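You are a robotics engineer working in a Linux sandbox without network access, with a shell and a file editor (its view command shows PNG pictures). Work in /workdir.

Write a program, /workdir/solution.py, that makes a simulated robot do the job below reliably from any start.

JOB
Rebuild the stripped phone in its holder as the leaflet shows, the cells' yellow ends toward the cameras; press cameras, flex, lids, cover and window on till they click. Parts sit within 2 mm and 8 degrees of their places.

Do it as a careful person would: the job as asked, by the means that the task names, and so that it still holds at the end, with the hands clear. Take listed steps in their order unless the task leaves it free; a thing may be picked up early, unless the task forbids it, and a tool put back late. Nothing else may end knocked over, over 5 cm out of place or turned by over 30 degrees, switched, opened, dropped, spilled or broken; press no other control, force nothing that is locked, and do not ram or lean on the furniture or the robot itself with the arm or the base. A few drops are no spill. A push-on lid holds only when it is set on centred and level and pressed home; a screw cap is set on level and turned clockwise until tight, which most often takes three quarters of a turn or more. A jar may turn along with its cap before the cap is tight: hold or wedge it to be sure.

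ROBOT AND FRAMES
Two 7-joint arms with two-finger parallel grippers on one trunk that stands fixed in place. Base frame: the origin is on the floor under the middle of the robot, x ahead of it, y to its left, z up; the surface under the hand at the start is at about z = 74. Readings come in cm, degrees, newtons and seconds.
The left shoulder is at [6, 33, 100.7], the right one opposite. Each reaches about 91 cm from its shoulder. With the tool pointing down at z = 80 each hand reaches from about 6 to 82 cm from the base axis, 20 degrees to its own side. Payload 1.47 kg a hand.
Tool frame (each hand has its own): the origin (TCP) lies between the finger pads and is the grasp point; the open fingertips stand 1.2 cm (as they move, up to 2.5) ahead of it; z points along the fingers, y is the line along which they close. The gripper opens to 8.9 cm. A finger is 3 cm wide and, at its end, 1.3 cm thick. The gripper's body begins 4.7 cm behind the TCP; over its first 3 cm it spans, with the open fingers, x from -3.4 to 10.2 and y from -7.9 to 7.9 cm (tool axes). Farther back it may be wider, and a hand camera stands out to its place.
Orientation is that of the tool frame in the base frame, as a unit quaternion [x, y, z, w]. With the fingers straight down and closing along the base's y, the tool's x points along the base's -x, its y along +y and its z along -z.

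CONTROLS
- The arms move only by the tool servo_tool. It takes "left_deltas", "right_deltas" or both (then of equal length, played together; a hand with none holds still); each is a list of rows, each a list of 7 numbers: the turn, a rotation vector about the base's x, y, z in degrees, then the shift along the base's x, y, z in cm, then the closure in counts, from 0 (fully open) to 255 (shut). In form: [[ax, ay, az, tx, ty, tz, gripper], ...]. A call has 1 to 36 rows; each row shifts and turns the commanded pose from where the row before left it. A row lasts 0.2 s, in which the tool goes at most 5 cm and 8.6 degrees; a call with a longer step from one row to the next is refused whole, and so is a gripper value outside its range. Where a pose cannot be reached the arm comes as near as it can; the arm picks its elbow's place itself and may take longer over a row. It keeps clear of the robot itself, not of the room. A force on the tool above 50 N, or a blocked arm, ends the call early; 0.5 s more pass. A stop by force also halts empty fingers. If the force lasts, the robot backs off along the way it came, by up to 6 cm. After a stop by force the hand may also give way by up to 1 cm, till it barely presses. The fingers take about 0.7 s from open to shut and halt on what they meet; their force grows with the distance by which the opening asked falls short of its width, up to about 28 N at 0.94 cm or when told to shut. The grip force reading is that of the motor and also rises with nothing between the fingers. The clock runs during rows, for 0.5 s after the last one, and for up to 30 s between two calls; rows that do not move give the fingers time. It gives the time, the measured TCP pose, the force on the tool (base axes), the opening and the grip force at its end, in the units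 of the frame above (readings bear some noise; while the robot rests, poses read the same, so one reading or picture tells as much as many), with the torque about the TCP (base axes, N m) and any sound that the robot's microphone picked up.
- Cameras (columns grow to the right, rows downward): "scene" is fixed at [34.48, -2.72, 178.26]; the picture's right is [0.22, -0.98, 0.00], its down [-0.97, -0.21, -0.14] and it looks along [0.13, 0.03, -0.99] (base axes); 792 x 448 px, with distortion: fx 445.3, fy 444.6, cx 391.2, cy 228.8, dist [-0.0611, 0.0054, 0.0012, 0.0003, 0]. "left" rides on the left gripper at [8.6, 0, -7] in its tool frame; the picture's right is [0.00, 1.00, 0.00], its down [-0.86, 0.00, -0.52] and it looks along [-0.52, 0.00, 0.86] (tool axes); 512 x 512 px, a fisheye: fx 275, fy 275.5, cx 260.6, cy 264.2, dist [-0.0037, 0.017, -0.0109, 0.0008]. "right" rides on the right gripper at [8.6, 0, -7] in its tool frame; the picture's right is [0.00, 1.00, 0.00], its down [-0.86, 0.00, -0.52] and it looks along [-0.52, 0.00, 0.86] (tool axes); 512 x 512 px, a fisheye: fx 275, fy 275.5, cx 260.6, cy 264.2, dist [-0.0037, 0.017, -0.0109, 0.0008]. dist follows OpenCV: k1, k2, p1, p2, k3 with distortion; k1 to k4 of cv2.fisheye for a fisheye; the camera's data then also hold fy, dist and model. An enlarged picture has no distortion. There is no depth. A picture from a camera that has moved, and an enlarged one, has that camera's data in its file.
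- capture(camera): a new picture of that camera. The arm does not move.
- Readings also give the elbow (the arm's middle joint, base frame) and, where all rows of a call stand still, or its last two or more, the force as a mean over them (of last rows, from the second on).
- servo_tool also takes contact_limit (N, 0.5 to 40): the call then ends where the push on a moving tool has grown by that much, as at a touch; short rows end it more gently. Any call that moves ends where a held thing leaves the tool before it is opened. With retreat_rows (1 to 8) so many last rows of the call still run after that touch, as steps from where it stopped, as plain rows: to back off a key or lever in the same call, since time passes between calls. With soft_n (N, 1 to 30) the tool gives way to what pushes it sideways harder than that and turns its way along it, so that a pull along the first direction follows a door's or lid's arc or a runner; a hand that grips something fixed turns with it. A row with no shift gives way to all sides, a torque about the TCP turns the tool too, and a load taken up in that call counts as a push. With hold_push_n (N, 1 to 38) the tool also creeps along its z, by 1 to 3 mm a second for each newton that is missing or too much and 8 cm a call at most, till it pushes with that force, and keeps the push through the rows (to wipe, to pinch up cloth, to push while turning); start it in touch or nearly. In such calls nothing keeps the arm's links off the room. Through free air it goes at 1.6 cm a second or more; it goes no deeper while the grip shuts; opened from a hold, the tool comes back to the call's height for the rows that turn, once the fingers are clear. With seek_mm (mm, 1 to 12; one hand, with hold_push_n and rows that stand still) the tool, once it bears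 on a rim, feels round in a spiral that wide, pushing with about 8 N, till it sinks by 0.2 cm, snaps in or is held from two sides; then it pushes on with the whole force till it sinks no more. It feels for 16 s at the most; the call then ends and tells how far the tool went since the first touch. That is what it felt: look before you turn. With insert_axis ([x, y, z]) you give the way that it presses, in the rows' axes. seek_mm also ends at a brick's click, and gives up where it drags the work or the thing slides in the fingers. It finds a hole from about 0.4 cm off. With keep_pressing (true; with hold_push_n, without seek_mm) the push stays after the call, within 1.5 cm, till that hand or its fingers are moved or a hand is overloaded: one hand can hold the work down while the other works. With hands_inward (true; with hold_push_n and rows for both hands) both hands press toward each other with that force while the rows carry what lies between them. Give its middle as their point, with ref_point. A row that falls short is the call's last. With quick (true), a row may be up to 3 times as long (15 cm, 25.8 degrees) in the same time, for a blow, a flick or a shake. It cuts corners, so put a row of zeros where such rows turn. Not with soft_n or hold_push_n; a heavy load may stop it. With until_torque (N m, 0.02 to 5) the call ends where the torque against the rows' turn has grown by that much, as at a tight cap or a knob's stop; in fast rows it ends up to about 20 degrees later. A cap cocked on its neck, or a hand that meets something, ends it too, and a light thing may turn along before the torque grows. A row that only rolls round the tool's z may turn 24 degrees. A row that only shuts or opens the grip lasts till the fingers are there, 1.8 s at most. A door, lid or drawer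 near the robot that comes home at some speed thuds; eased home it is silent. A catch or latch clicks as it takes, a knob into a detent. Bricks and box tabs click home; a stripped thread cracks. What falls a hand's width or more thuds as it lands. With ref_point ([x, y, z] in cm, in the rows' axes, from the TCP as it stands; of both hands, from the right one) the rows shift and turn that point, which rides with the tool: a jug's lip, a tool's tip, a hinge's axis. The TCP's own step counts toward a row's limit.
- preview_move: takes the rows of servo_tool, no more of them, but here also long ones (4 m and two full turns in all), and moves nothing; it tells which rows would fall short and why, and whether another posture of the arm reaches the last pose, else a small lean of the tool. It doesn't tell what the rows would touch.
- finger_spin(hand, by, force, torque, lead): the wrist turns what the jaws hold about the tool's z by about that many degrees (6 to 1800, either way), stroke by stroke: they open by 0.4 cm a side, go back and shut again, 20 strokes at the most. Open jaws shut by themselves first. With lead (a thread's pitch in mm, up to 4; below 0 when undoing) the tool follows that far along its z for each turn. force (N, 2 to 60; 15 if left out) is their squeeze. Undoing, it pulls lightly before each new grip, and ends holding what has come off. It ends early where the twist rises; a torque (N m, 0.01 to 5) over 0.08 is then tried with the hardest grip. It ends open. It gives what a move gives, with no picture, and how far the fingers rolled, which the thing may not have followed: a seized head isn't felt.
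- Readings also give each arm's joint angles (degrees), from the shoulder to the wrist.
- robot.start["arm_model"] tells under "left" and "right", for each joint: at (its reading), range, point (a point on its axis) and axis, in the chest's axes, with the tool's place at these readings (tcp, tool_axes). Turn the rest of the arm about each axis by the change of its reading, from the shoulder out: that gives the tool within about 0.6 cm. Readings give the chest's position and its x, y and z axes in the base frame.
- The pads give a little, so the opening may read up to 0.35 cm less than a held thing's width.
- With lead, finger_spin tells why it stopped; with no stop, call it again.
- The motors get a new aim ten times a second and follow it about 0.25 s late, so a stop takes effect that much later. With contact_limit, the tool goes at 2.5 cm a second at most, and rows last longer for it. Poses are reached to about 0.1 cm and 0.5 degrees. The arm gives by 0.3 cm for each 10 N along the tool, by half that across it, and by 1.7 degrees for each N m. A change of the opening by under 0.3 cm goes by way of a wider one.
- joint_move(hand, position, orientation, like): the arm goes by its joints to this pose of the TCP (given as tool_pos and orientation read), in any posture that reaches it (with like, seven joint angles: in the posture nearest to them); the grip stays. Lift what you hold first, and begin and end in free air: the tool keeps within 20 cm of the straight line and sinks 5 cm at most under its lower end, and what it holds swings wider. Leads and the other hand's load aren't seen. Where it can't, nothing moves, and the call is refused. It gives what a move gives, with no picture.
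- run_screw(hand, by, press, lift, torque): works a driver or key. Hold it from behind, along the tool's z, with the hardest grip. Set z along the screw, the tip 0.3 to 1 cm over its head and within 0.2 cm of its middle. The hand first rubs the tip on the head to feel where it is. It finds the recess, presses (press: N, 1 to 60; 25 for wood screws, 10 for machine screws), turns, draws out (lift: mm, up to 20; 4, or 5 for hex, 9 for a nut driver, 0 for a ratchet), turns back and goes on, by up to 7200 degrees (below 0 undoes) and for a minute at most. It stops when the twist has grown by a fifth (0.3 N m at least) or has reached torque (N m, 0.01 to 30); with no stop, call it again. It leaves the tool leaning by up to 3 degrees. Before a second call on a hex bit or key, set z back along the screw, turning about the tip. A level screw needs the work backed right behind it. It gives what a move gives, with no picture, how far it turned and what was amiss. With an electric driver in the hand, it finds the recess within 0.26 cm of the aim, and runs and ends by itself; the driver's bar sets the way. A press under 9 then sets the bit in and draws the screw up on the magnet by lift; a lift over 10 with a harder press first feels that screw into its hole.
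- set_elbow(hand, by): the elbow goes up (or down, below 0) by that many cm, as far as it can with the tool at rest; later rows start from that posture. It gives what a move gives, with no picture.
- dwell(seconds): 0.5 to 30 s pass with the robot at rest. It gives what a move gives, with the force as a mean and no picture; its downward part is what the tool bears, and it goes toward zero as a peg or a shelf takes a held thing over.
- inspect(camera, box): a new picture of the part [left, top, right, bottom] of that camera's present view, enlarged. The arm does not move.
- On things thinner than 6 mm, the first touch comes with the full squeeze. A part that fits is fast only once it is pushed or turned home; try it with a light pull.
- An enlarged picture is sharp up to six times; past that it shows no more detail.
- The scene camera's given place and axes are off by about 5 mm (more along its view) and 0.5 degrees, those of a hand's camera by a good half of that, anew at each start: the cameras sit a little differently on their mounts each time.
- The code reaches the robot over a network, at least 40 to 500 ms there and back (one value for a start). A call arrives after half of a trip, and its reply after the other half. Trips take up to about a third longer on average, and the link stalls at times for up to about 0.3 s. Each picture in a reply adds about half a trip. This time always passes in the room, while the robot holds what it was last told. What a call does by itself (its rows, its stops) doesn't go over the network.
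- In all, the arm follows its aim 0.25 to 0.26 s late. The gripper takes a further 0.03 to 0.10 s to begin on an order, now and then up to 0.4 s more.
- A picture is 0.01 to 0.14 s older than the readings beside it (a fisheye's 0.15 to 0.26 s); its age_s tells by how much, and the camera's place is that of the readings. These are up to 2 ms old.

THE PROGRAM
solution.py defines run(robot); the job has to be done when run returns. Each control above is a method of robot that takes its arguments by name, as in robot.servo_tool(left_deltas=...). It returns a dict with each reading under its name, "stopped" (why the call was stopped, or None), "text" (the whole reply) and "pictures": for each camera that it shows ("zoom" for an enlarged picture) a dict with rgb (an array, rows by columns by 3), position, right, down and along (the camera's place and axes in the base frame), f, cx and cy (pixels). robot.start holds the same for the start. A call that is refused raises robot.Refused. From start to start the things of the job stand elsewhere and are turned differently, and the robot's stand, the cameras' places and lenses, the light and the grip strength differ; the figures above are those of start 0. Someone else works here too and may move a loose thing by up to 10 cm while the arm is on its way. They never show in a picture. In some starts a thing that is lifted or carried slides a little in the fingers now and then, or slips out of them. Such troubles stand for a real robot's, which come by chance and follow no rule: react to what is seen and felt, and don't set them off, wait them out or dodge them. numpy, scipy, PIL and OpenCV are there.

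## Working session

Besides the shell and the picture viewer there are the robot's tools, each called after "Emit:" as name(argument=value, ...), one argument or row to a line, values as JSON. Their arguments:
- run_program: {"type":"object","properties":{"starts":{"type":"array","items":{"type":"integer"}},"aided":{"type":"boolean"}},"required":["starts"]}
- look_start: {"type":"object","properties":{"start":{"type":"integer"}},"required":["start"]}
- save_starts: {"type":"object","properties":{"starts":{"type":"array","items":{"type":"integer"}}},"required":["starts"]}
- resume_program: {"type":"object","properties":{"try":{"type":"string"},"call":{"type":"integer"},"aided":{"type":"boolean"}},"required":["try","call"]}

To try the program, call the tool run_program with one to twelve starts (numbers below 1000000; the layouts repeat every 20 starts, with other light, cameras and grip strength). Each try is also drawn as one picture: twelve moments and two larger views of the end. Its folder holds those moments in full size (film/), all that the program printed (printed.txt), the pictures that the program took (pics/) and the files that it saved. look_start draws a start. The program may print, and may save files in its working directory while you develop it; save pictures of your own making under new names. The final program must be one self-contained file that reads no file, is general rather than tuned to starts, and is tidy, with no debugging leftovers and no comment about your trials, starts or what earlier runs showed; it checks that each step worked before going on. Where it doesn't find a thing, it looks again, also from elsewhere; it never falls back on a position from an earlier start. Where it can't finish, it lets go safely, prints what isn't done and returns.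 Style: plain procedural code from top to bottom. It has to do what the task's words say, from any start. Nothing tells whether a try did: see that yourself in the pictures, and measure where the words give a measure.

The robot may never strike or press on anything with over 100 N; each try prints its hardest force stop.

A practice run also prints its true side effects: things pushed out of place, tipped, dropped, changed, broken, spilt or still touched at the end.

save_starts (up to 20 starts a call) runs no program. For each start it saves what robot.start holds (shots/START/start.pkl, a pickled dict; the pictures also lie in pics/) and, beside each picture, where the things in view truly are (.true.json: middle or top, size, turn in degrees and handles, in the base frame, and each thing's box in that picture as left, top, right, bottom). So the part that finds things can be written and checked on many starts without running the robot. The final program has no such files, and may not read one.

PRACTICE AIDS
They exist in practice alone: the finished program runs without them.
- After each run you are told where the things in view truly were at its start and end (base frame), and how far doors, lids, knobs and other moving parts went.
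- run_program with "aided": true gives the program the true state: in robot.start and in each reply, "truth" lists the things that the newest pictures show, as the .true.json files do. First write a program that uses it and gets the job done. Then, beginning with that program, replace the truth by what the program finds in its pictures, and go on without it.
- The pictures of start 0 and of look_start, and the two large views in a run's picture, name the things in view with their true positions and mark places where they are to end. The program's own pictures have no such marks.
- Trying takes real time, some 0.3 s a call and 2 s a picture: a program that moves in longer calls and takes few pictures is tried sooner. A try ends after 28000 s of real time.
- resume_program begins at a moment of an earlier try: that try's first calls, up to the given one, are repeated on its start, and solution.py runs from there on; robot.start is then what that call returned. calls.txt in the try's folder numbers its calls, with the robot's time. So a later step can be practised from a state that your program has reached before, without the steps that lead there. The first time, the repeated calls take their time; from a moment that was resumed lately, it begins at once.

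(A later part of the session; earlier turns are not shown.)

```bash
cd /workdir && cat src/a_head.py src/b_shapes.py && cat src/i_place.py
```

```text
"""Rebuild the stripped phone in its holder.

The hand cameras find the holder and the parts by matching shape models to the pictures. Each part
is gripped by its upper edge, lined up with its seat in pictures that show both, set down, pressed
where the job asks for it, and looked at again before the next one is fetched.

Lengths are in cm and angles in degrees. A pose is a 4 x 4 matrix. The phone's own frame has its
origin in the middle of its floor, x toward the cameras and z up.
"""
from functools import cache
from itertools import product

import cv2
import numpy as np
from scipy import ndimage, sparse
from scipy.spatial.transform import Rotation

# ---------------------------------------------------------------------------------------------
# What the things look like
# ---------------------------------------------------------------------------------------------

# A shape is a list of blocks: (x, y, length, width, corner radius, foot, top, colour). A block
# whose foot is at its top is a print. The first block is the body.
SHAPES = {
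    "cell": [
        (0, 0, 5.4, 2.4, 0, 0.02, 0.55, "black"),
        (2.295, 0, 0.8, 2.4, 0, 0.55, 0.55, "yellow")],
    "front camera": [
        (0, 0, 0.9, 0.9, 0, 0.03, 0.5, "gold"),
        (0, 0, 0.68, 0.68, 0.34, 0.5, 0.5, "ring"),
        (0, 0, 0.556, 0.556, 0.278, 0.5, 0.5, "glass"),
        (0, 0, 0.2, 0.2, 0.1, 0.5, 0.5, "lens")],
    "earpiece": [
        (0, 0, 0.8, 1.6, 0, 0.025, 0.5, "white"),
        (0, 0, 0.3, 1.1, 0, 0.5, 0.5, "black")],
    "usb board": [
        (0, 0, 1.9, 1.9, 0, 0, 0.15, "blue"),
        (0.65, -0.15, 0.4, 0.9, 0, 0.15, 0.15, "gold"),
        (-0.5, 0, 0.88, 0.98, 0.12, 0.15, 0.5, "silver")],
    "main board": [
        (0, 0, 2.6, 3.2, 0, 0, 0.15, "green"),
        (-1.0, 0.95, 0.4, 0.9, 0, 0.15, 0.15, "gold"),
        (0.2, -0.3, 1.38, 1.88, 0, 0.15, 0.545, "silver"),
        (0.2, -0.3, 1.2, 1.7, 0, 0.545, 0.545, "green"),
        (0.2, -0.05, 0.9, 0.9, 0, 0.545, 0.545, "black"),
        (0.2, -0.83, 0.7, 0.4, 0, 0.545, 0.545, "black")],
    "zoom camera": [
        (0, 0, 1.2, 1.2, 0, 0.03, 0.7, "silver"),
        (0, 0, 0.91, 0.91, 0.455, 0.7, 0.7, "ring"),
        (0, 0, 0.744, 0.744, 0.372, 0.7, 0.7, "glass"),
        (0, 0, 0.27, 0.27, 0.135, 0.7, 0.7, "lens")],
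    "wide camera": [
        (0, 0, 1.5, 1.5, 0, 0, 0.7, "black"),
        (0, 0, 1.136, 1.136, 0.568, 0.7, 0.7, "ring"),
        (0, 0, 0.93, 0.93, 0.465, 0.7, 0.7, "glass"),
        (0, 0, 0.34, 0.34, 0.17, 0.7, 0.7, "lens")],
    "motor": [
        (0, 0, 1.1, 1.1, 0.55, 0.035, 0.5, "silver"),
        (0, 0, 0.6, 0.6, 0.3, 0.5, 0.5, "gold")],
    "loudspeaker": [
        (0, 0, 1.9, 1.4, 0, 0, 0.5, "black"),
        (0, 0, 1.41, 1.0, 0, 0.5, 0.5, "red")],
    "flex": [
        (0, 0, 7.4, 1.0, 0, 0.5, 0.55, "orange")],
    "speaker lid": [
        (0, 0, 2.2, 1.7, 0.12, 0, 0.4, "silver"),
        *[(0.239 * k, 0, 0.097, 0.995, 0, 0.4, 0.4, "black") for k in range(-3, 4)]],
    "copper lid": [
        (0, 0, 1.7, 2.2, 0.12, 0.015, 0.45, "copper")],
    "cover": [
        (0, 0, 12.8, 5.9, 0.55, 0.03, 0.95, "teal"),
        (4.44, 1.81, 3.39, 1.68, 0, 0.95, 0.95, None)],
    "window": [
        (0, 0, 3.76, 2.08, 0.4, 0, 0.4, "black"),
        *[(x, 0, d, d, d / 2, 0.4, 0.4, colour) for x in (-0.85, 0.85)
          for d, colour in ((1.196, "ring"), (0.978, "glass"), (0.36, "lens"))]],
    "holder": [
        (0, 0, 16.0, 9.6, 0.1, -2.6, -1.55, "grey"),
        *[(x, 0, 1.05, 3.37, 0, -1.55, -0.2, "black") for x in (-6.97, 6.97)],
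        (0, 0, 12.79, 5.89, 0.53, -0.15, 0, "grey"),
        *[(x, y, 0.526, 0.526, 0.263, -0.125, -0.12, "silver") for x in (-7, 7) for y in (-1, 1)]],
    "rest": [
        (0, 0, 5.0, 16.0, 0, 0, 0.3, "sky"),
        (0, -5.8, 3.6, 1.8, 0, 0.3, 1.1, "sky"),
        (0, 0, 3.0, 2.6, 0, 0.3, 1.1, "sky"),
        (0, 5.8, 2.6, 3.0, 0, 0.3, 1.1, "sky")],
}

# What more there is to see of a part that has fallen over.
UNDERSIDES = {
    "flex upside down": [(x, 0, 0.55, 0.9, 0, 0.05, 0.5, "black") for x in (-3.425, 3.425)],
    "flex on its side": [(0.25, y, 0.45, 0.55, 0, 0.05, 0.95, "black") for y in (-3.425, 3.425)],
    "speaker lid upside down": [(0, 0, 1.94, 1.44, 0, 0.4, 0.4, "silver")],
    "copper lid upside down": [(0, 0, 1.44, 1.94, 0, 0.435, 0.435, "copper")],
    "cover upside down": [(0, 0, 12.48, 5.58, 0.3, 0.92, 0.92, "teal")],
}

# A fallen flex can be held only by its two ends; a block that reaches over both stands for it.
BY_THE_ENDS = {"flex upside down": (0, 0, 7.4, 0.9, 0, 0.05, 0.5, None),
               "flex on its side": (0.25, 0, 0.5, 7.4, 0, 0.05, 0.95, None)}

# The turn after which a thing looks and fits the same, where that is not half a turn.
SYMMETRY = {"cell": 360, "usb board": 360, "main board": 360, "cover": 360, "holder": 360, "rest": 360,
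            "front camera": 90, "zoom camera": 90, "wide camera": 90, "motor": 1, "motor upside down": 1,
            "flex on its side": 360}

# The shades of each colour, from shadow to glare, in a picture balanced on the table's colour.
TABLE_COLOUR = np.array([165.0, 150.0, 120.0])
COLOURS = {
    "black": ((35, 34, 32), (105, 105, 103)),
    "glass": ((30, 29, 27), (200, 198, 188)),
    "lens": ((45, 53, 92), (65, 75, 117), (130, 134, 152), (200, 200, 203)),
    "ring": ((80, 79, 75), (225, 226, 222)),
    "grey": ((90, 95, 100), (200, 200, 205)),
    "silver": ((155, 152, 142), (255, 255, 250)),
    "white": ((185, 182, 170), (255, 252, 238)),
    "yellow": ((195, 160, 40), (216, 181, 45), (240, 215, 115)),
    "gold": ((150, 112, 30), (215, 172, 55), (230, 220, 120), (235, 237, 195)),
    "copper": ((155, 100, 55), (218, 160, 98), (225, 212, 158)),
    "orange": ((180, 100, 36), (220, 123, 43), (210, 155, 115)),
    "red": ((150, 45, 38), (200, 63, 54), (205, 110, 104)),
    "green": ((42, 90, 52), (55, 120, 68), (112, 143, 113)),
    "blue": ((40, 68, 125), (52, 86, 155), (100, 118, 160)),
    "teal": ((18, 62, 60), (42, 108, 104), (62, 155, 150), (110, 170, 165), (83, 116, 109), (49, 98, 95)),
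    "sky": ((65, 115, 165), (100, 155, 210)),
    "table": ((115, 104, 83), (205, 187, 150)),
}

# Pockets in the phone's floor: x, y, length, width. Their walls have a lead-in.
POCKETS = {
    "left cell": (-0.95, 1.375, 5.46, 2.46),
    "right cell": (-0.95, -1.375, 5.46, 2.46),
    "front camera": (5.55, -2.05, 0.96, 0.96),
    "earpiece": (5.6, -0.2, 0.86, 1.66),
    "usb board": (-5.05, 0.15, 1.96, 1.96),
    "main board": (3.45, -0.95, 2.66, 3.26),
    "zoom camera": (3.55, 1.82, 1.26, 1.26),
    "wide camera": (5.25, 1.82, 1.56, 1.56),
    "motor": (-5.2, 2.0, 1.16, 1.16),
    "loudspeaker": (-5.05, -1.85, 1.96, 1.46),
}
WALL_UPRIGHT, WALL_TOP, WALL_LEAD = 0.137, 0.212, 0.12
FLOOR_HEIGHT = 2.6      # of the phone's floor over the table

# The leaflet's steps in their order: the part, and where its foot is to be.
SEATS = {
    "left cell": ("cell", (-0.95, 1.375, 0.02)),
    "right cell": ("cell", (-0.95, -1.375, 0.02)),
    **{name: (name, (*POCKETS[name][:2], 0.02)) for name in (
        "front camera", "earpiece", "usb board", "main board", "zoom camera", "wide camera", "motor", "loudspeaker")},
    "flex": ("flex", (-0.975, 0, 0.15)),
    "speaker lid": ("speaker lid", (-5.05, -1.85, 0.28)),
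    "copper lid": ("copper lid", (3.65, -1.25, 0.18)),
    "cover": ("cover", (0, 0, 0)),
    "window": ("window", (4.44, 1.81, 0.87)),
}
CLICKING = ("front camera", "zoom camera", "wide camera", "flex", "speaker lid", "copper lid", "cover", "window")

# Beside the holder's shape, the fingers must clear the pockets' walls and the tabs that fix it.
FIXTURES = [(0, 0, 12.8, 5.9, 0, 0, WALL_TOP, None), (0, 0, 2.4, 14.4, 0, -2.6, -2.3, None),
            (0, 0, 0.9, 12.9, 0, -2.6, -1.9, None)]

UP = np.array([0.0, 0.0, 1.0])
NONE = np.zeros(3)
QUARTERS = (0, 90, 180, 270)
AROUND = np.array([(x, y, 0.0) for x in (-1, 0, 1) for y in (-1, 0, 1)])




# ---------------------------------------------------------------------------------------------
# Fitting a part
# ---------------------------------------------------------------------------------------------

def sight_held(job, hand, name, held):
    """From one view of both, the held part's pose in the phone's frame, how far it has slid in
    the fingers, and how well the view bears that out."""
    model = MODELS[name]
    view = look_at(job, hand, apply(hand["aim"] @ held, UP * 0.2), model["radius"] + 2.2)
    pose, score = track([view], name, view["hand"] @ held, (0.1, 0.1, 0.03, 1, 1, 1))
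    phone, share = sight_phone(job, view, solids_of(model["blocks"], pose, 0.06))
    return inverse(phone) @ pose, np.linalg.norm((pose - view["hand"] @ held)[:3, 3]), min(score, share)


def clearance(job, seat, plan):
    """How high over its seat the part can be moved about without touching anything."""
    thing = dict(name=SEATS[seat][0], pose=seat_pose(job, seat))
    points = np.r_[footprint(thing, 0.2), footprint(thing, 0.0) / 2 + middle_of(thing) / 2]
    return max(top_under(points, obstacles(job), 0.0) - thing["pose"][2, 3], plan["gap"]) + 0.22


def clicked(job, seat):
    return seat in CLICKING and job["clicks"] > 0


def line_up(job, hand, seat, target, held):
    """Bring the held part to a pose in the phone's frame. Gives whether it is still well held."""
    name = SEATS[seat][0]
    for attempt in range(8):
        if clicked(job, seat):
            break
        seen, slid, score = sight_held(job, hand, name, held)
        if slid > 0.15 or score < 0.4 or not holding(hand):
            return False
        miss = job["holder"][:3, :3] @ (target - seen)[:3, 3]
        twist = wrap(yaw_of(target) - yaw_of(seen)) * (period_of(name) > 1)
        worst = np.abs(miss[:2]).max() + np.radians(abs(twist)) * MODELS[name]["radius"] / 2
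        if worst < 0.045 + 0.008 * attempt and score > 0.6 - 0.05 * attempt:
            break
        lean = turn(np.r_[0.2 * np.cos(2.4 * attempt), 0.2 * np.sin(2.4 * attempt), 0])
        part = apply(hand["aim"] @ held, NONE)
        axes = lean @ turn(UP * (yaw_of(hand["aim"]) + twist))
        move(job, hand, pose_at(part + miss * (0.85, 0.85, 0.5) - axes @ held[:3, 3], axes=axes))
    return True


def put_in(job, seat, plan, held):
    """Carry the held part to its seat, line it up and set it down. Gives whether that was done."""
    hand, name = plan["hand"], SEATS[seat][0]
    yaw = plan["put"]["yaw"] + (yaw_of(held) if period_of(name) == 1 else -plan["take"]["yaw"])
    clear = clearance(job, seat, plan)
    target = pose_at(np.add(SEATS[seat][1], UP * clear), yaw)
    goal = job["holder"] @ target @ inverse(held)
    goal = pose_at(goal[:3, 3], yaw_of(goal))
    if travel(job, hand, above(job, goal)):
        return False
    if move(job, hand, goal, step=0.5, contact_limit=4)["stopped"] and not holding(hand):
        return False
    for attempt in range(4):
        if not line_up(job, hand, seat, target, held):
            return False
        start = hand["aim"]
        move(job, hand, shifted(start, -UP * (clear + 0.3)), step=0.08, contact_limit=3)
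        if clicked(job, seat):
            break
        seen, _, _ = sight_held(job, hand, name, held)
        sunk = seen[2, 3] - SEATS[seat][1][2] < 0.05
        if sunk or attempt == 3 or np.abs((seen - target)[:2, 3]).max() < 0.085 + 0.01 * attempt:
            break
        move(job, hand, shifted(start, job["holder"][:3, :3] @ (target - seen)[:3, 3] * (0.5, 0.5, 0)))
    let_go(job, hand)
    return True


def sight_seated(job, hand, seat):
    """The part's pose in the frame of its seat, from a slanting view and a steep one, and how
    well they bear that out."""
    name, place = SEATS[seat][0], seat_pose(job, seat)
    model, solids = MODELS[name], phone_solids(job, -0.02)
    rise(job, hand, OPENING)
    views = [look_at(job, hand, place[:3, 3], model["radius"] + 2.2)]
    views += second_view(job, hand, views[0], place[:3, 3], model["radius"] + 2.2)
    for view in views:
        back = job["holder"] @ inverse(sight_phone(job, view, solids_of(model["blocks"], place, 0.25))[0])
        view["pose"] = back @ view["pose"]
    edges = model["edges"][model["edges"][:, 0, 2] > 0.3]
    shifts = [NONE, UP * 0.13, *(turn(UP * yaw) @ (far, 0, 0.15) for yaw in range(0, 360, 45) for far in (0.2, 0.45))]
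    pose, share = fit_among(views, edges, model["blocks"], place, (0.3, 0.3, 0.3, 6, 6, 4), solids, shifts)
    return inverse(place) @ pose, share


def settle(job, seat):
    """Slide the part into its seat if it rides on a wall, and press it home where the job asks
    for that or it stands proud. Gives whether it sits; a part that clicks must have been heard to."""
    name, place, presses = SEATS[seat][0], seat_pose(job, seat), 0
    spots = (0, 0.4, -0.4) if MODELS[name]["radius"] > 3.5 else (0,)
    for _ in range(6):
        if not clicked(job, seat):
            off, share = sight_seated(job, job["busy"], seat)
            miss, twist = np.hypot(*off[:2, 3]), abs(wrap(yaw_of(off), period_of(name)))
            if share < 0.5 or miss > 0.8 or twist > 15:
                return False
            level = off[2, 3] < 0.085 and highest_corner(name, off) < 0.15 and tilt_of(off) < 6.5
            if seat not in CLICKING and miss < 0.12 and twist < 5 and level:
                return True
            if miss > 0.12:
                away = job["holder"][:3, :3] @ off[:3, 3] * (1, 1, 0)
                press(job, top_of(name, shifted(place, away)), phone_solids(job), 3, -away)
                continue
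        presses += 1
        for spot in spots:
            press(job, top_of(name, place, spot), phone_solids(job), min(12 * presses, 25))
        if clicked(job, seat):
            return True
    return False
```

```bash
cd /workdir && cat src/g_look.py
```

```text
# ---------------------------------------------------------------------------------------------
# Looking about
# ---------------------------------------------------------------------------------------------
# The job is a dict of all that is known:
#   robot, hands    and busy, the hand that is over the work
#   holder          the pose of the phone in its holder; noted, a picture of it from before this step
#   filled          the seats that are done; clicks, how many were heard for the part in hand
#   loose           the things seen so far, each a dict of name, pose, score and, once measured, flat
#   lost            the parts that fell; missed, the place where one was last looked for in vain
#   failed          the hand's poses at grips that failed; slid, the places that things were slid from

OVERVIEW_BOX, FINGERS_BOX = (130, 40, 390, 300), (112, 140, 412, 440)
SURVEY_RADIUS = 11.5
DRAB = ("black", "silver", "white")     # colours that the holder has too
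RASTER = np.moveaxis(np.mgrid[-8.2:8.2:0.05, -5.3:5.3:0.05, 0.4:0.5][..., 0], 0, -1)


def finger_edges():
    """The outline of the open fingers as the hand's camera sees it, in the hand's frame."""
    lines = [((1.4, 4.417, 1.9), (1.4, 4.417, -0.8), (1, -1, 0), 14),       # start, end, outward, samples
             ((1, 4.445, -1.058), (-1, 4.445, -1.058), (0, -1, -1), 12),
             ((-1.5, 4.85, -1.036), (-1.5, 5.15, -1.036), (-1, 0, -1), 6),
             ((-1.5, 5.2, 0.2), (-1.5, 5.2, -0.9), (-1, 1, 0), 10)]
    rows = []
    for side in (1, -1):
        for *vectors, count in lines:
            start, end, out = np.array(vectors, float) * (1, side, 1)
            rows += [[point, unit(end - start), unit(out), unit(CAMERA[:3, 3]), NONE, unit(np.ones(3))]
                     for point in np.linspace(start, end, count)]
    return np.array(rows)


def table_level(job):
    return job["holder"][2, 3] - FLOOR_HEIGHT


def seat_pose(job, seat):
    return job["holder"] @ pose_at(SEATS[seat][1])


def part_of(thing):
    return PART_OF.get(thing["name"], thing["name"])


def middle_of(thing):
    return apply(thing["pose"], UP * MODELS[thing["name"]]["height"] / 2)


def phone_solids(job, grow=0.0):
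    return [solid for seat in job["filled"] for solid in solids_of(SHAPES[SEATS[seat][0]], seat_pose(job, seat), grow)]


def balance(hand, views):
    """Set the camera's gain so that the table, which fills most of the views, has its usual colour."""
    table = np.median([np.median(view["rgb"][::4, ::4], (0, 1)) for view in views], 0)
    gain = (TABLE_COLOUR / table).astype(np.float32)
    hand["gain"] = hand["gain"] * gain
    for view in views:
        view["rgb"] *= gain


def holder_in(view, z, low, high):
    """The holder's pose in the view and the share of its edges that show there."""
    rough = [match for plan in busy_plans(view, z, low, high) for match in rough_poses(plan, "holder", count=2)]
    return best_of(track([view], "holder", pose @ pose_at(NONE, yaw), (1, 1, 1, 0.5, 0.5, 10), (0.5, 0.3, 0.2, 0.1))
                   for _, pose in sorted(rough, key=lambda match: -match[0])[:3] for yaw in (0, 180))


def find_holder(job, hand):
    """Look down from high up, from one place after another, till the holder shows."""
    for x, y in ((44, 7), (56, 7), (44, 22), (56, 20), (44, -8)):
        swing(job, hand, pose_at((x, y * hand["side"], 104), 180))
        job["busy"] = hand
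        view = picture_of(job, hand, OVERVIEW_BOX)
        balance(hand, [view])
        pose, share = holder_in(view, 74 + FLOOR_HEIGHT, np.array([15, -50]), np.array([85, 50]))
        if share > 0.7:
            return pose_at(pose[:3, 3], yaw_of(pose))
    raise RuntimeError("the holder was not found")


def calibrate(job, hand):
    """Measure how the camera sits on the hand: its tilt from the level phone, its place from the
    fingers. Gives the holder's pose as this hand sees it."""
    model, fingers = MODELS["holder"], finger_edges()
    walls = np.concatenate([FLOOR_EDGES, *WALLS.values()])
    mounts, seen = [], []
    for yaw in (45, 135, -135, -45, 90, 180, 0, -90):
        pose = pose_at(job["holder"][:3, 3] + UP * 7.4, hand["side"] * yaw) @ pose_at((5, 0, 0))
        if len(mounts) == 2 or not within_reach(job, hand, pose) or travel(job, hand, pose):
            continue
        move(job, hand, width=OPENING)
        view = picture_of(job, hand, OVERVIEW_BOX)
        holder, _ = holder_in(view, job["holder"][2, 3], job["holder"][:2, 3] - 12, job["holder"][:2, 3] + 12)
        if holder is None:
            continue
        holder, share = fit([view], walls, model["blocks"], holder, (1, 1, 1, 1, 1, 3), (0.08, 0.05, 0.04, 0.03))
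        level = turn(np.degrees(np.cross(holder[:3, 2], UP)))
        camera = inverse(view["hand"]) @ pose_at(view["pose"][:3, 3], axes=level @ view["pose"][:3, :3])
        own = dict(picture_of(job, hand, FINGERS_BOX), pose=camera, fingers=[])
        reaches = (1.0, 0.6, 0.3, 0.15, 0.08, 0.04, 0.03)
        off, fingers_share = fit([own], fingers, [], np.eye(4), (0.5, 0.5, 0.5, 0.08, 0.08, 0.4), reaches)
        if min(share, fingers_share) > 0.7:
            mounts.append(inverse(off) @ camera)
            seen.append((view["hand"], inverse(view["pose"]) @ holder))
    if not mounts:
        raise RuntimeError(f"the {hand['name']} camera could not be calibrated")
    hand["mount"] = mean_pose(mounts)
    return [pose @ hand["mount"] @ holder for pose, holder in seen]


def mean_pose(poses):
    axes = Rotation.from_matrix([pose[:3, :3] for pose in poses]).mean().as_matrix()
    return pose_at(np.mean([pose[:3, 3] for pose in poses], 0), axes=axes)


def overhead(job, point, hands):
    """One of the hands, its pose and the point on the table, as a list, for a view down on that
    point: from straight above, or else from as far out as the leaflet and the arm allow."""
    middle, point = job["holder"][:3, 3], np.r_[point[:2], table_level(job)]
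    for back in (0, 6, 12, 18):
        eye = np.array([point[0] - back, point[1], middle[2] + 17.4])
        poses = [pose_at(eye, yaw) @ pose_at((8.6, 0, 0)) for yaw in ((90, 270) if back else QUARTERS)]
        poses.sort(key=lambda pose: np.linalg.norm(pose[:2, 3] - middle[:2] + (3, 0)))
        choices = [(hand, pose, point) for hand in hands for pose in poses if within_reach(job, hand, pose)]
        if choices and eye[0] < middle[0] + 19:
            return choices[:1]
    return []


def nearer_first(job, point):
    return sorted(job["hands"], key=lambda hand: -hand["side"] * point[1])


def grid_views(job, xs=(16, 2, -12)):
    """A hand, its pose and a point for each view of a grid that covers the table round the holder."""
    places = [(x, y, 0) for row, y in enumerate((-34, -18, -2, 14, 28)) for x in xs[::1 - 2 * (row % 2)]]
    points = job["holder"][:3, 3] + places
    return [choice for point in points for choice in overhead(job, point, nearer_first(job, point))]


def wanted(job):
    """The names of the parts that are not in the phone yet, as often as they occur."""
    return [name for seat, (name, _) in SEATS.items() if seat not in job["filled"]]


def missing(job):
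    return job["lost"] & {*wanted(job)}


def plausible(job, view, thing):
    """Whether a sighting may be of a part, and not of the table's front edge, the other kit on the
    left or a drawing on the leaflet. Toward those it has to be the surer, and have table round it."""
    middle, radius = middle_of(thing), MODELS[thing["name"]]["radius"]
    x, y, _ = middle - job["holder"][:3, 3]
    if x < 19 and y < 35:
        return x > -18.7
    ring = middle + (radius + 0.8) * bearings(15)
    colours = colour_index(sample(view["rgb"], project(view, ring)[0][None]))
    least = 0.3 if x < 25.5 and y < 37 else 0.5
    if thing["name"] != part_of(thing) and (x > 25.5 or y > 35):
        return False
    return thing["score"] > least and LIKENESS[list(COLOURS).index("table"), colours].mean() > 90


def ways_of(job, part):
    """The shapes in which to look for a part: once it is lost, it may lie on any face."""
    return [part, *FALLEN[part]] if part in job["lost"] else [part]


def sightings(view, plans, name, level, tilts, doubt):
    """The few things in the plans that look most like the shape with its foot at about the level."""
    model = MODELS[name]
    rough = [match for plan in plans for match in rough_poses(plan, name, tilts, count=3 if len(plans) == 1 else 2)]
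    for merit, pose in sorted(rough, key=lambda match: -match[0])[:3]:
        sight = view["pose"][:3, 3] - pose[:3, 3]
        pose = shifted(pose, sight * (level - pose[2, 3]) / sight[2])
        pose, share = track([view], name, pose, doubt, FINE[:3] * max(1, model["size"] / 2.5))
        yield dict(name=name, pose=pose, score=share * np.sqrt(merit * colour_match(view, model, pose)))


def things_on_table(job, view):
    """Whatever looks like one of the wanted parts on the table, in a view from overhead. Any
    patch of about its size may be a lost part."""
    middle, table = job["holder"][:3, 3], table_level(job)
    plans = list(busy_plans(view, table + 0.5, middle[:2] - (22, 46), middle[:2] + (38, 42)))
    names = {name for part in (*wanted(job), "rest") for name in ways_of(job, part)}
    things = [thing for name in names for thing in sightings(view, plans, name, table, (0,), (1, 1, 0.3, 2, 2, 20))]
    for plan in plans:
        x, y, _ = plan["middle"] - middle
        size, pose = max(plan["seen"].shape) * plan["pitch"], on_table(job, pose_at(plan["middle"]))
        if x < 20 and -38 < y < 34:
            things += [dict(name=part, pose=pose, score=0.4) for part in missing(job)
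                       if 1.4 * MODELS[part]["radius"] < size < 2.4 * MODELS[part]["radius"] + 3]
    return [thing for thing in things if plausible(job, view, thing)]


def things_on_phone(job, view):
    """Whatever looks like a lost part on the phone or its holder, in a view from overhead."""
    level = job["holder"][:3, 3] + UP * 0.2
    if not in_picture(view, project(view, level)[0], -100):
        return []
    plans = [plan_round(view, level + UP * 0.6, np.array([10.0, 7.0]))]
    return [thing for part in missing(job) for name in ways_of(job, part)
            for thing in sightings(view, plans, name, level[2], (0, 18), (1, 1, 0.7, 8, 8, 20))]


def is_fitted(job, thing):
    """Whether the sighting is of a part that already sits in the phone."""
    return any(SEATS[seat][0] == part_of(thing) and np.linalg.norm((seat_pose(job, seat) - thing["pose"])[:2, 3]) < 1.2
               and abs(wrap(yaw_of(thing["pose"]) - yaw_of(job["holder"]), 180)) < 10 for seat in job["filled"])


def on_holder(job, thing):
    x, y, _ = np.abs(apply(inverse(job["holder"]), middle_of(thing)))
    return (x < 8.2 and y < 3.8) or (x < 0.8 and y < 7.2) or thing["pose"][2, 3] > table_level(job) + 1.5


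def discount(job, thing):
    """By how much to doubt a sighting where the holder, or for a lost part another thing, is."""
    if part_of(thing) not in job["lost"]:
        return 0.5 if on_holder(job, thing) else 1.0
    known = [other for other in believed(job) if other["score"] > 0.45 and part_of(other) not in missing(job)]
    return 0.35 if on_holder(job, thing) or any(covers(other, middle_of(thing), 0.3) for other in known) else 1.0


def remember(job, views):
    """Add what the views show to what is known, best first, each thing once."""
    things = [thing for view in views for thing in things_on_table(job, view) + things_on_phone(job, view)]
    things = [dict(thing, score=thing["score"] * discount(job, thing)) for thing in things if not is_fitted(job, thing)]
    things, job["loose"] = job["loose"] + [thing for thing in things if thing["score"] > 0.15], []
    for thing in sorted(things, key=lambda thing: -thing["score"]):
        if not any(part_of(other) == part_of(thing) and covers(other, middle_of(thing), 0.3) for other in job["loose"]):
            job["loose"].append(thing)


def covers(thing, point, margin=0.0):
    """Whether the thing lies over or under the point."""
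    flat = pose_at(middle_of(thing), yaw_of(thing["pose"]))
    return depth_in(SHAPES[thing["name"]][0], apply(inverse(flat), point)) > -margin


def believed(job):
    """The sightings that best account for the parts: no more of a kind than there are, and none
    that is only a poorer reading of another."""
    left, chosen = wanted(job) + ["rest"], []
    for second_round in (False, True):
        for thing in job["loose"]:
            shared = any(covers(other, middle_of(thing)) for other in chosen)
            if part_of(thing) in left and not any(other is thing for other in chosen) and (second_round or not shared):
                left.remove(part_of(thing))
                chosen.append(thing)
    return chosen


def others(job, thing):
    return [other for other in job["loose"] if other is not thing]


def forget(job, thing):
    job["loose"] = others(job, thing)


def survey(job):
    """Look over the whole table, first with the busy hand and then with the other."""
    for hand in sorted(job["hands"], key=lambda hand: hand is not job["busy"]):
        own = [(pose, point) for chosen, pose, point in grid_views(job) if chosen is hand][::hand["side"]]
        views = [look_at(job, hand, point, SURVEY_RADIUS) for pose, point in own if not travel(job, hand, pose)]
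        if views:
            balance(hand, views)
        remember(job, views)


def glance(job, hand, pose, point):
    if not travel(job, hand, pose):
        remember(job, [look_at(job, hand, point, SURVEY_RADIUS)])


def look_for(job, part, point):
    """Look down on the place where the part was lost or left to fall."""
    job["lost"].add(part)
    job["missed"] = point
    for choice in overhead(job, point, nearer_first(job, point)):
        glance(job, *choice)


def holder_view(job, hand, pose):
    """A view of the holder from the pose overhead, with its colours at the points of the raster."""
    travel(job, hand, pose)
    view = look_at(job, hand, job["holder"][:3, 3], SURVEY_RADIUS)
    colours = sample(view["rgb"], project(view, apply(job["holder"], RASTER))[0])
    return dict(view, raster=cv2.GaussianBlur(colours, (0, 0), 1.2))


def note_holder(job):
    """Keep a picture of the holder as it is now, to tell later what has fallen on it."""
    hands = sorted(job["hands"], key=lambda hand: hand is not job["busy"])
    hand, pose, _ = overhead(job, job["holder"][:3, 3], hands)[0]
    job["noted"] = hand, pose, holder_view(job, hand, pose)["raster"]


def changed_patches(before, now):
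    """Where two pictures of the holder differ by more than a shift, brightness and glare: patches,
    each as its points in the phone's frame, the largest first."""
    now, points, near = now[8:-8, 8:-8], RASTER[8:-8, 8:-8], np.ones((3, 3), np.uint8)
    column, row = cv2.minMaxLoc(cv2.matchTemplate(before, now, cv2.TM_CCOEFF_NORMED))[3]
    before = before[row:row + now.shape[0], column:column + now.shape[1]]
    before, now = np.minimum((before, now * np.median(before / (now + 1), (0, 1))), 215)
    change = np.maximum(now - cv2.dilate(before, near), cv2.erode(before, near) - now).max(2)
    changed = ndimage.binary_opening(change > 30, near)
    labels, count = ndimage.label(ndimage.binary_dilation(changed, iterations=12))
    patches = [points[changed & (labels == index + 1)] for index in range(count)]
    return sorted((patch for patch in patches if len(patch) > 60), key=len, reverse=True)


def recognise(job, views, name, pose, doubt, reaches):
    """Fit a shape from a near guess. Its score asks for its edges and its colours, and that it is
    not sunk in the table or the phone."""
    model = MODELS[name]
    pose, _ = track(views, name, pose, doubt, reaches)
    pose, share = fit_among(views, model["edges"], SHAPES[name], pose, doubt, (), 0.15 * AROUND)
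    colours = min(1.0, 2.5 * np.mean([colour_match(view, model, pose) for view in views]))
    points = apply(pose, model["spots"][model["spots"][:, 2] > model["height"] - 0.01]) - UP * 0.08
    sunk = hidden(points, points + UP, solids_of(SHAPES["holder"] + FIXTURES, job["holder"]) + phone_solids(job)).mean()
    possible = pose[2, 3] > table_level(job) - 0.45 and tilt_of(pose) < (42 if PART_OF[name] in job["lost"] else 60)
    return pose, share * colours * (1 - sunk) * possible


def lying_flat(job, view, name, middle):
    """The best fit of the shape as lying flat on the table near the point."""
    model = MODELS[name]
    plan = plan_round(view, np.r_[middle[:2], table_level(job) + model["height"]], model["radius"] + 1.5)
    fits = [recognise(job, [view], name, pose, (1, 1, 0.12, 0.4, 0.4, 20), FINE[:3] * max(1, model["size"] / 2.5))
            for _, pose in rough_poses(plan, name, count=2)]
    return best_of(fits) if fits else (pose_at(middle), 0.0)


def explained(change, name, pose):
    """The share of a changed patch that the shape covers at the pose; all of it if there is none."""
    return covers(dict(name=name, pose=pose), change["patch"], 0.6).mean() if change else 1.0


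def along_sight(views, name, pose, eye):
    """The pose moved toward the eye or away from it, to where the views bear it out best."""
    starts = [shifted(pose, unit(eye - pose[:3, 3]) * along) for along in np.arange(-2.1, 2.2, 0.3)]
    return max(starts, key=lambda start: track(views, name, start, np.full(6, 0.01), (0.15,))[1])


def lying_anyhow(job, views, name, middle, guess, change):
    """The best fit of the shape at any height and tilt, in views from different sides. The view in
    which a change was seen only suggests poses."""
    model = MODELS[name]
    reaches, doubt = FINE[:3] * max(1, model["size"] / 2.5), (1, 1, 1, 15, 15, 20)
    tilts = (0, 18, 35, 50) if model["radius"] < 2.5 else (0, 12, 24, 36) if PART_OF[name] in job["lost"] else (0, 12)
    fits = [recognise(job, views, name, guess, doubt, (0.3, *reaches))]
    for view in views + ([change] if change else []):
        rough = rough_poses(plan_round(view, middle + UP * 0.4, model["radius"] + 1.5), name, tilts, count=6)
        rough.sort(key=lambda match: -match[0] * explained(change, name, match[1]))
        poses = [track([view], name, pose, doubt, reaches)[0] for _, pose in rough[:2]]
        if change and rough:
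            levelled, _ = track([view], name, upright(rough[0][1]), (1, 1, 1, 1, 1, 20), (0.4, 0.3, *reaches))
            poses += [rough[0][1], levelled]
        poses = [along_sight(views, name, pose, view["pose"][:3, 3]) for pose in poses]
        fits += [recognise(job, views, name, pose, doubt, (0.25, *reaches)) for pose in poses]
    return best_of((pose, score * min(1.0, 1.4 * explained(change, name, pose))) for pose, score in fits)


def evidence(views, name, pose, score):
    """By how many edges and colours a fit is borne out more than not: a marked face beats a plain one."""
    model = MODELS[name]
    edges = sum(len(visible_edges(view, model["edges"], pose, SHAPES[name], ())) for view in views)
    return (score - 0.5) * edges * np.sqrt(len({*model["colours"]}))


def highest_corner(name, pose):
    """How high the highest corner of a shape's foot is."""
    return pose[2, 3] + np.abs(pose[2, :2]) @ SHAPES[name][0][2:4] / 2


def is_flat(job, pose):
    return abs(pose[2, 3] - table_level(job)) < 0.25 and tilt_of(pose) < 2.5


def on_table(job, pose):
    return pose_at(np.r_[pose[:2, 3], table_level(job)], yaw_of(pose))


def viewpoints(job, hand, point):
    """Poses at the travel height from which the hand's camera sees the point past open fingers."""
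    level = np.r_[point[:2], travel_height(job)]
    poses = [pose_at(level, yaw_of(hand["aim"]) + yaw) @ pose_at((ahead, 0, 0))
             for ahead in (0, 8, -5) for yaw in (0, 90, -90, 45, -45, 135, -135, 180)]
    farthest = max(point[0], job["holder"][0, 3] + 19) + 0.5
    return [pose for pose in poses if pose[0, 3] < farthest and within_reach(job, hand, pose)]


def second_view(job, hand, first, point, radius):
    """A view of the point from another side than the first, as a list; empty if there is none."""
    for pose in viewpoints(job, hand, point):
        if np.linalg.norm(apply(pose, CAMERA[:3, 3]) - first["pose"][:3, 3]) > 7 and not travel(job, hand, pose):
            return [look_at(job, hand, point, radius)]
    return []


def is_another(job, views, name, pose, score):
    """Whether the fit takes up the room of a fitted part, or of a loose one that the views bear out better."""
    thing = dict(name=name, pose=pose)
    for other in believed(job):
        top = top_under(middle_of(thing)[None], solids_of(SHAPES[other["name"]], other["pose"]), 0.0)
        if part_of(other) not in (PART_OF[name], "rest") and top > pose[2, 3] + 0.2:
            if recognise(job, views, other["name"], other["pose"], (1, 1, 0.3, 3, 3, 20), (0.3, *FINE[:3]))[1] > score:
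                return True
    return is_fitted(job, thing)


def measure(job, hand, thing):
    """Measure the thing from where the hand is, and from a second side unless it plainly lies
    flat on the table. Gives whether it is there; if not, it is forgotten."""
    if hand["asked"] < OPENING:
        move(job, hand, width=OPENING)
    part, middle, change = part_of(thing), middle_of(thing), thing.pop("change", None)
    radius = 1.15 * MODELS[part]["radius"] + 1.5
    views = [look_at(job, hand, middle, radius)]
    fits = {name: lying_flat(job, views[0], name, middle) for name in ways_of(job, part)}
    if len(fits) > 1 or fits[part][1] < 0.78 or not is_flat(job, fits[part][0]) or crowded(job, thing):
        views += second_view(job, hand, views[0], middle, radius)
        fits = {name: lying_anyhow(job, views, name, middle, guess, change) for name, (guess, _) in fits.items()}
    least = {name: 0.45 if name == part else 0.65 if SHAPES[name][0][7] in DRAB else 0.53 for name in fits}
    names = [name for name in fits if fits[name][1] > least[name] and not is_another(job, views, name, *fits[name])]
    if not names:
        forget(job, thing)
        return False
    name = max(names, key=lambda name: evidence(views, name, *fits[name]))
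    pose, score = fits[name]
    thing.update(name=name, pose=pose, score=1 + score)
    low = highest_corner(name, pose) < table_level(job) + 0.45
    thing["flat"] = is_flat(job, pose) or (low and not crowded(job, thing))
    if thing["flat"]:
        thing["pose"] = on_table(job, pose)
    remember(job, [])
    return True


def footprint(thing, margin):
    """Points round the thing's outline as seen from above, at a margin from it."""
    _, _, length, width, radius = SHAPES[thing["name"]][0][:5]
    points = [point for point, _ in outline(length + 2 * margin, width + 2 * margin, radius + margin, 0.3)]
    return apply(pose_at(middle_of(thing), yaw_of(thing["pose"])), points)


def obstacles(job, but=None):
    solids = solids_of(SHAPES["holder"] + FIXTURES, job["holder"]) + phone_solids(job)
    for thing in believed(job):
        if thing is not but:
            solids += solids_of(SHAPES[thing["name"]], thing["pose"], 0.05)
    return solids


def crowded(job, thing):
    """Whether the thing is so near another that one may lie on the other."""
    points = np.r_[footprint(thing, 0.3), [middle_of(thing)]]
    return top_under(points, obstacles(job, thing), 0.0) > 0


def sight_phone(job, view, solids):
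    """The phone's pose in a close view, from its holder, its empty pockets and its parts."""
    edges = [HOLDER_EDGES] + [walls for seat, walls in WALLS.items() if seat not in job["filled"]]
    for seat in job["filled"]:
        placed = moved_edges(MODELS[SEATS[seat][0]]["edges"], pose_at(SEATS[seat][1]))
        edges.append(placed[placed[:, 0, 2] > 0.4])
    edges, solids = np.concatenate(edges), phone_solids(job, -0.02) + solids
    doubt, fits = (0.1, 0.1, 0.07, 0.08, 0.08, 0.08), []
    for far in (0.13, 0.28):
        shifts = far * AROUND @ view["pose"][:3, :3].T
        fits.append(fit_among([view], edges, SHAPES["holder"], job["holder"], doubt, solids, shifts))
        if fits[-1][1] > 0.65:
            break
    return best_of(fits)
```

```bash
cd /workdir && cat exp12.py exp13.py ex10.py ex11.py summ.py traces.py
```

```text
# roll the flex right round by its ends, to practise righting it
def run(robot):
    hands = [new_hand(robot.start, name) for name in ("right", "left")]
    job = dict(robot=robot, hands=hands, busy=None, holder=None, filled=[], loose=[], lost=set(), failed=[], slid=[], clicks=0)
    prepare(job); spread_out(job)
    note_holder(job)
    thing = locate(job, 'flex')
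    BY_THE_ENDS['flex'] = (0, 0, 7.4, 1.0, 0, 0, 0.55, None)
    for _ in range(3):
        roll_over(job, thing)
        thing = locate(job, 'flex')
        if thing['name'] != 'flex': break
    del BY_THE_ENDS['flex']
    moved = set()
    for _ in range(12):
        if thing is None or thing['name'] == 'flex': break
        if thing['name'] not in moved:
            moved.add(thing['name']); set_aside(job, thing)
        else: roll_over(job, thing)
        thing = locate(job, 'flex')
    say('#%d END' % len(_T.log), thing and thing['name'], TR('flex'))
    withdraw(job)

# build up to the cover, then let it go beside the phone several times, to practise recovering it
def run(robot):
    hands = [new_hand(robot.start, name) for name in ("right", "left")]
    job = dict(robot=robot, hands=hands, busy=None, holder=None, filled=[], loose=[], lost=set(), failed=[], slid=[], clicks=0)
    prepare(job); spread_out(job)
    rng = np.random.default_rng(int(job['holder'][0, 3] * 1000))
    def recover(seat):
        part = SEATS[seat][0]
        for _ in range(16):
            thing = (part in job["lost"] and stray(job, part)) or locate(job, seat)
            if thing is None: break
            elif thing["name"] != part: roll_over(job, thing)
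            elif not thing["flat"] or plan_fitting(job, thing, seat) is None: set_aside(job, thing)
            else: say('#%d RECOVERED' % len(_T.log), seat, _, TR(part)); return True
        say('#%d NOT RECOVERED' % len(_T.log), seat, TR(part))
    for seat in SEATS:
        if seat == 'cover':
            note_holder(job)
            for k in range(5):
                thing = locate(job, seat)
                plan = thing and plan_fitting(job, thing, seat)
                held = plan and take(job, thing, plan)
                if held is None:
                    say('no take'); let_go(job, job['busy']); continue
                hand = plan['hand']; clear_sightings(job, thing)
                for _ in range(50):
                    y = rng.uniform(1.5, 7.5) * rng.choice((-1, -1, 1))
                    goal = job['holder'] @ pose_at((rng.uniform(-2.5, 2.5), y, 0), rng.normal(0, 3 * abs(y)) + rng.choice((0, 0, 180))) @ inverse(held)
                    goal = above(job, upright(goal))
                    if within_reach(job, hand, goal): break
                travel(job, hand, goal)
                move(job, hand, width=width_of(hand) + 0.8, rest=4)
                say('#%d DROP' % len(_T.log), seat, P(inverse(job['holder']) @ goal @ held))
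                look_for(job, seat, hand['aim'][:3, 3])
                if not recover(seat): return withdraw(job)
        if not install(job, seat): say('FAILED', seat); break
        job['filled'].append(seat)
    withdraw(job)
import sys,re
d,a,b=sys.argv[1],int(sys.argv[2]),int(sys.argv[3])
for l in open('runs/'+d+'/trace.txt'):
    l=l.strip(); m=re.match(r'#(\d+)',l)
    if not m or not a<=int(m[1])<=b: continue
    if ' glance ' in l or 'calibrate' in l or ' survey ' in l or 'sight_held' in l or ' roll_over ' in l: continue
    l=re.sub(r'\s+',' ',l).replace('[ ','[').replace(' ]',']').replace('measure True ','M ').replace('measure False','M NO')
    if ' take ' in l: l=re.sub(r' put \S+','',l); l=re.sub(r'=> \[.*?\] y\S+ t\S+','=> ok',l)
    if ' TRUE ' in l and 'RECOVERED' not in l and ' END ' not in l:
        head,*T=l.split(' TRUE '); m=re.search(r'\[(\S+) (\S+)',head); x,y=float(m[1]),float(m[2].rstrip(']'))
        T.sort(key=lambda t:(float(t[1:].split(',')[0])-x)**2+(float(t.split(',')[1])-y)**2); l=head+' T'+T[0].replace(',','').replace('top ','')
    if ', 2up' in l: l=l[:l.index('|')+1]+l[l.index(', 2up')+1:]
    print(l[:int(sys.argv[4]) if len(sys.argv)>4 else 200])
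# ex11.py run : one line a drop
import sys,re,glob
for d in sorted(glob.glob('runs/%s_start*'%sys.argv[1])):
    print('==',d[5:]); on=False
    for l in open(d+'/trace.txt'):
        l=re.sub(r'\s+',' ',l.strip()); w=l.split()
        if len(w)<2: continue
        if w[1]=='DROP': on=True; out=[w[0],re.sub(r' t\S+$','',' '.join(w[2:]))]
        elif not on: continue
        elif 'RECOVERED' in l: print(' ',' '.join(out),'=>',w[0],'NOT' if 'NOT' in l else 'ok'); on=False
        elif w[1]=='measure':
            m=re.search(r'measure (\S+) (.*?) \[.*? t(\S+) (\S+)',l); out.append('|NO' if m[1]=='False' else '|%s t%.0f%s'%(''.join(x[0] for x in m[2].split()[1:]),float(m[3]),'F'*(m[4]=='flat')))
        elif w[1]=='take': out.append('take'+('!' if 'None w' in l else '')+('R' if 'lean 65' in l else ''))
        elif w[1] in('push','press','lay_down'): out.append(w[1][:4])
        elif 'left the tool' in l: out.append('slip')
        elif 'limit' in l: out.append('FORCE')
import sys,glob,re
for d in sorted(glob.glob('runs/%s_start*'%sys.argv[1]),key=lambda d:int(d.split('start')[1])):
    try: T=open(d+'/trace.txt').read().split('\n')
    except Exception: print(d,'no trace'); continue
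    ok=sum('SETTLED' in l and 'True' in l for l in T)
    ev=[]
    for l in T:
        n=l.split()[0] if l.strip() else ''
        if 'SETTLED' in l and 'False' in l: ev.append(n+' UNSETTLED '+' '.join(l.split()[3:-1]))
        elif 'left the tool' in l: ev.append(n+' slip')
        elif ' take ' in l and '=> None' in l: ev.append(n+' takefail '+l.split()[2])
        elif 'lay_down' in l: ev.append(n+' aside '+l.split()[2])
        elif re.search(r'drag \[',l): ev.append(n+' drag '+l.split()[2])
        elif 'REFUSED' in l: ev.append('refused')
        elif 'leant' in l or 'hardest' in l or 'above' in l or 'blocked' in l: ev.append(l.strip()[:110])
        elif 'Traceback' in l: ev.append('TRACEBACK')
        elif ' look_for ' in l: ev.append(n+' search '+l.split()[2])
        elif 'roll_over' in l or 'shove' in l: ev.append(n+' roll '+' '.join(re.match(r'\S+ \S+ ([a-z ]+)',l)[1].split()))
    print(d[5:],'ok',ok,T[-2],'|',open(d+'/printed.txt').read()[:90].replace('\n',' ') if ok<15 else '','; '.join(ev)[:700])
def TH(t): return '%s %.2f %s' % (t['name'], t['score'], middle_of(t)[:2].round(1))
def PL(r): return r and '%s take %d put %s off %.2f w %.1f room %.2f/%.2f depth %.2f gap %.2f lean %d slant %.0f' % (r['hand']['name'], r['take']['yaw'], r.get('put', {}).get('yaw'), r['take']['offset'], r['take']['width'], r['take']['room'], r.get('put', {}).get('room', 0), r['depth'], r.get('gap', 0), r['take']['lean'], np.degrees(r['take']['slant']))
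LONG = {'cell':'battery cell','motor':'vibration motor','flex':'flex bridge','copper lid':'copper shield lid','cover':'teal back cover','window':'camera window'}
def TR(part):
    T = [t for t in _T.last.get('truth', []) if part in t['name'] or LONG.get(part) == t['name']]
    return ' '.join('TRUE %s top %.2f y%d t%d' % (t['centre'], t['foot_top_z'][1] if 'foot_top_z' in t else 0, t.get('yaw', 0) + 90, t.get('tilt', 0)) for t in T)
_FITS = []
def _keep(name):
    f = globals()[name]
    def g(job, view, name_, *a):
        r = f(job, view, name_, *a); w = name_[len(PART_OF[name_]):].split()
        _FITS.append('%s%s %.2f z%.1f t%.0f' % ('' if name == 'lying_flat' else '2', w[-1] if w else 'up', r[1], r[0][2, 3] - 74, tilt_of(r[0]))); return r
    globals()[name] = g
_keep('lying_flat'); _keep('lying_anyhow')
def _fits():
    s = ', '.join(_FITS); _FITS.clear(); return s
trace('calibrate', lambda r, job, hand: '%s %s %s | %s' % (hand['name'], (hand['mount'] - CAMERA)[:3, 3], turn_of(hand['mount'] @ inverse(CAMERA)), [P(p) for p in r]))
trace('survey', lambda r, job: 'holder %s ' % P(job['holder']) + '; '.join(TH(t) for t in believed(job)))
trace('glance', lambda r, job, hand, pose, point: P(pose))
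trace('changed_patches', lambda r, a, b: [(len(p), p.mean(0)[:2].round(1).tolist(), np.ptp(p, axis=0)[:2].round(1).tolist()) for p in r])
trace('measure', lambda r, job, hand, thing: '%s %s %s %s | %s %s' % (r, thing['name'], P(thing['pose']), 'flat' if thing.get('flat') else 'raised', _fits(), TR(part_of(thing))))
trace('take', lambda r, job, thing, plan: '%s %s => %s w %.2f' % (thing['name'], PL(plan), P(r), _T.last[plan['hand']['name'] + '_width']) + ('' if r is None else ' depth %.2f' % (r[2, 3] + MODELS[thing['name']]['height'] + tip_drop(plan['take']['width']))))
trace('lay_down', lambda r, job, hand, thing, held, *a: '%s %s' % (thing['name'], P(hand['aim'])))
trace('look_for', lambda r, job, part, point: '%s %s: %s %s' % (part, point, '; '.join(TH(t) + ' z%.1f' % (t['pose'][2, 3] - 74) for t in [t for t in job['loose'] if part_of(t) == part][:3]), TR(part)))
trace('roll_over', lambda r, job, thing: TH(thing))
trace('sight_held', lambda r, job, hand, name, held: '%s slid %.2f %.2f' % (P(shifted(r[0], -min((np.array(v[1]) for v in SEATS.values() if v[0] == name), key=lambda p: np.linalg.norm(p - r[0][:3, 3])))), r[1], r[2]))
trace('sight_seated', lambda r, job, hand, seat: '%s %s %.2f' % (seat, P(r[0]), r[1]))
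trace('press', lambda r, job, spot, solids, force, drag=None: '%s %d drag %s clicks %d' % ((spot - job['holder'])[:2, 3], force, drag, job['clicks']))
trace('push', lambda r, job, thing, solids, way: '%s %s %s' % (TH(thing), way, _T.last.get('right_tool_pos')))
trace('settle', lambda r, job, seat: 'SETTLED %s %s' % (seat, r))
trace('slide_clear', lambda r, job, thing: TH(thing))
```

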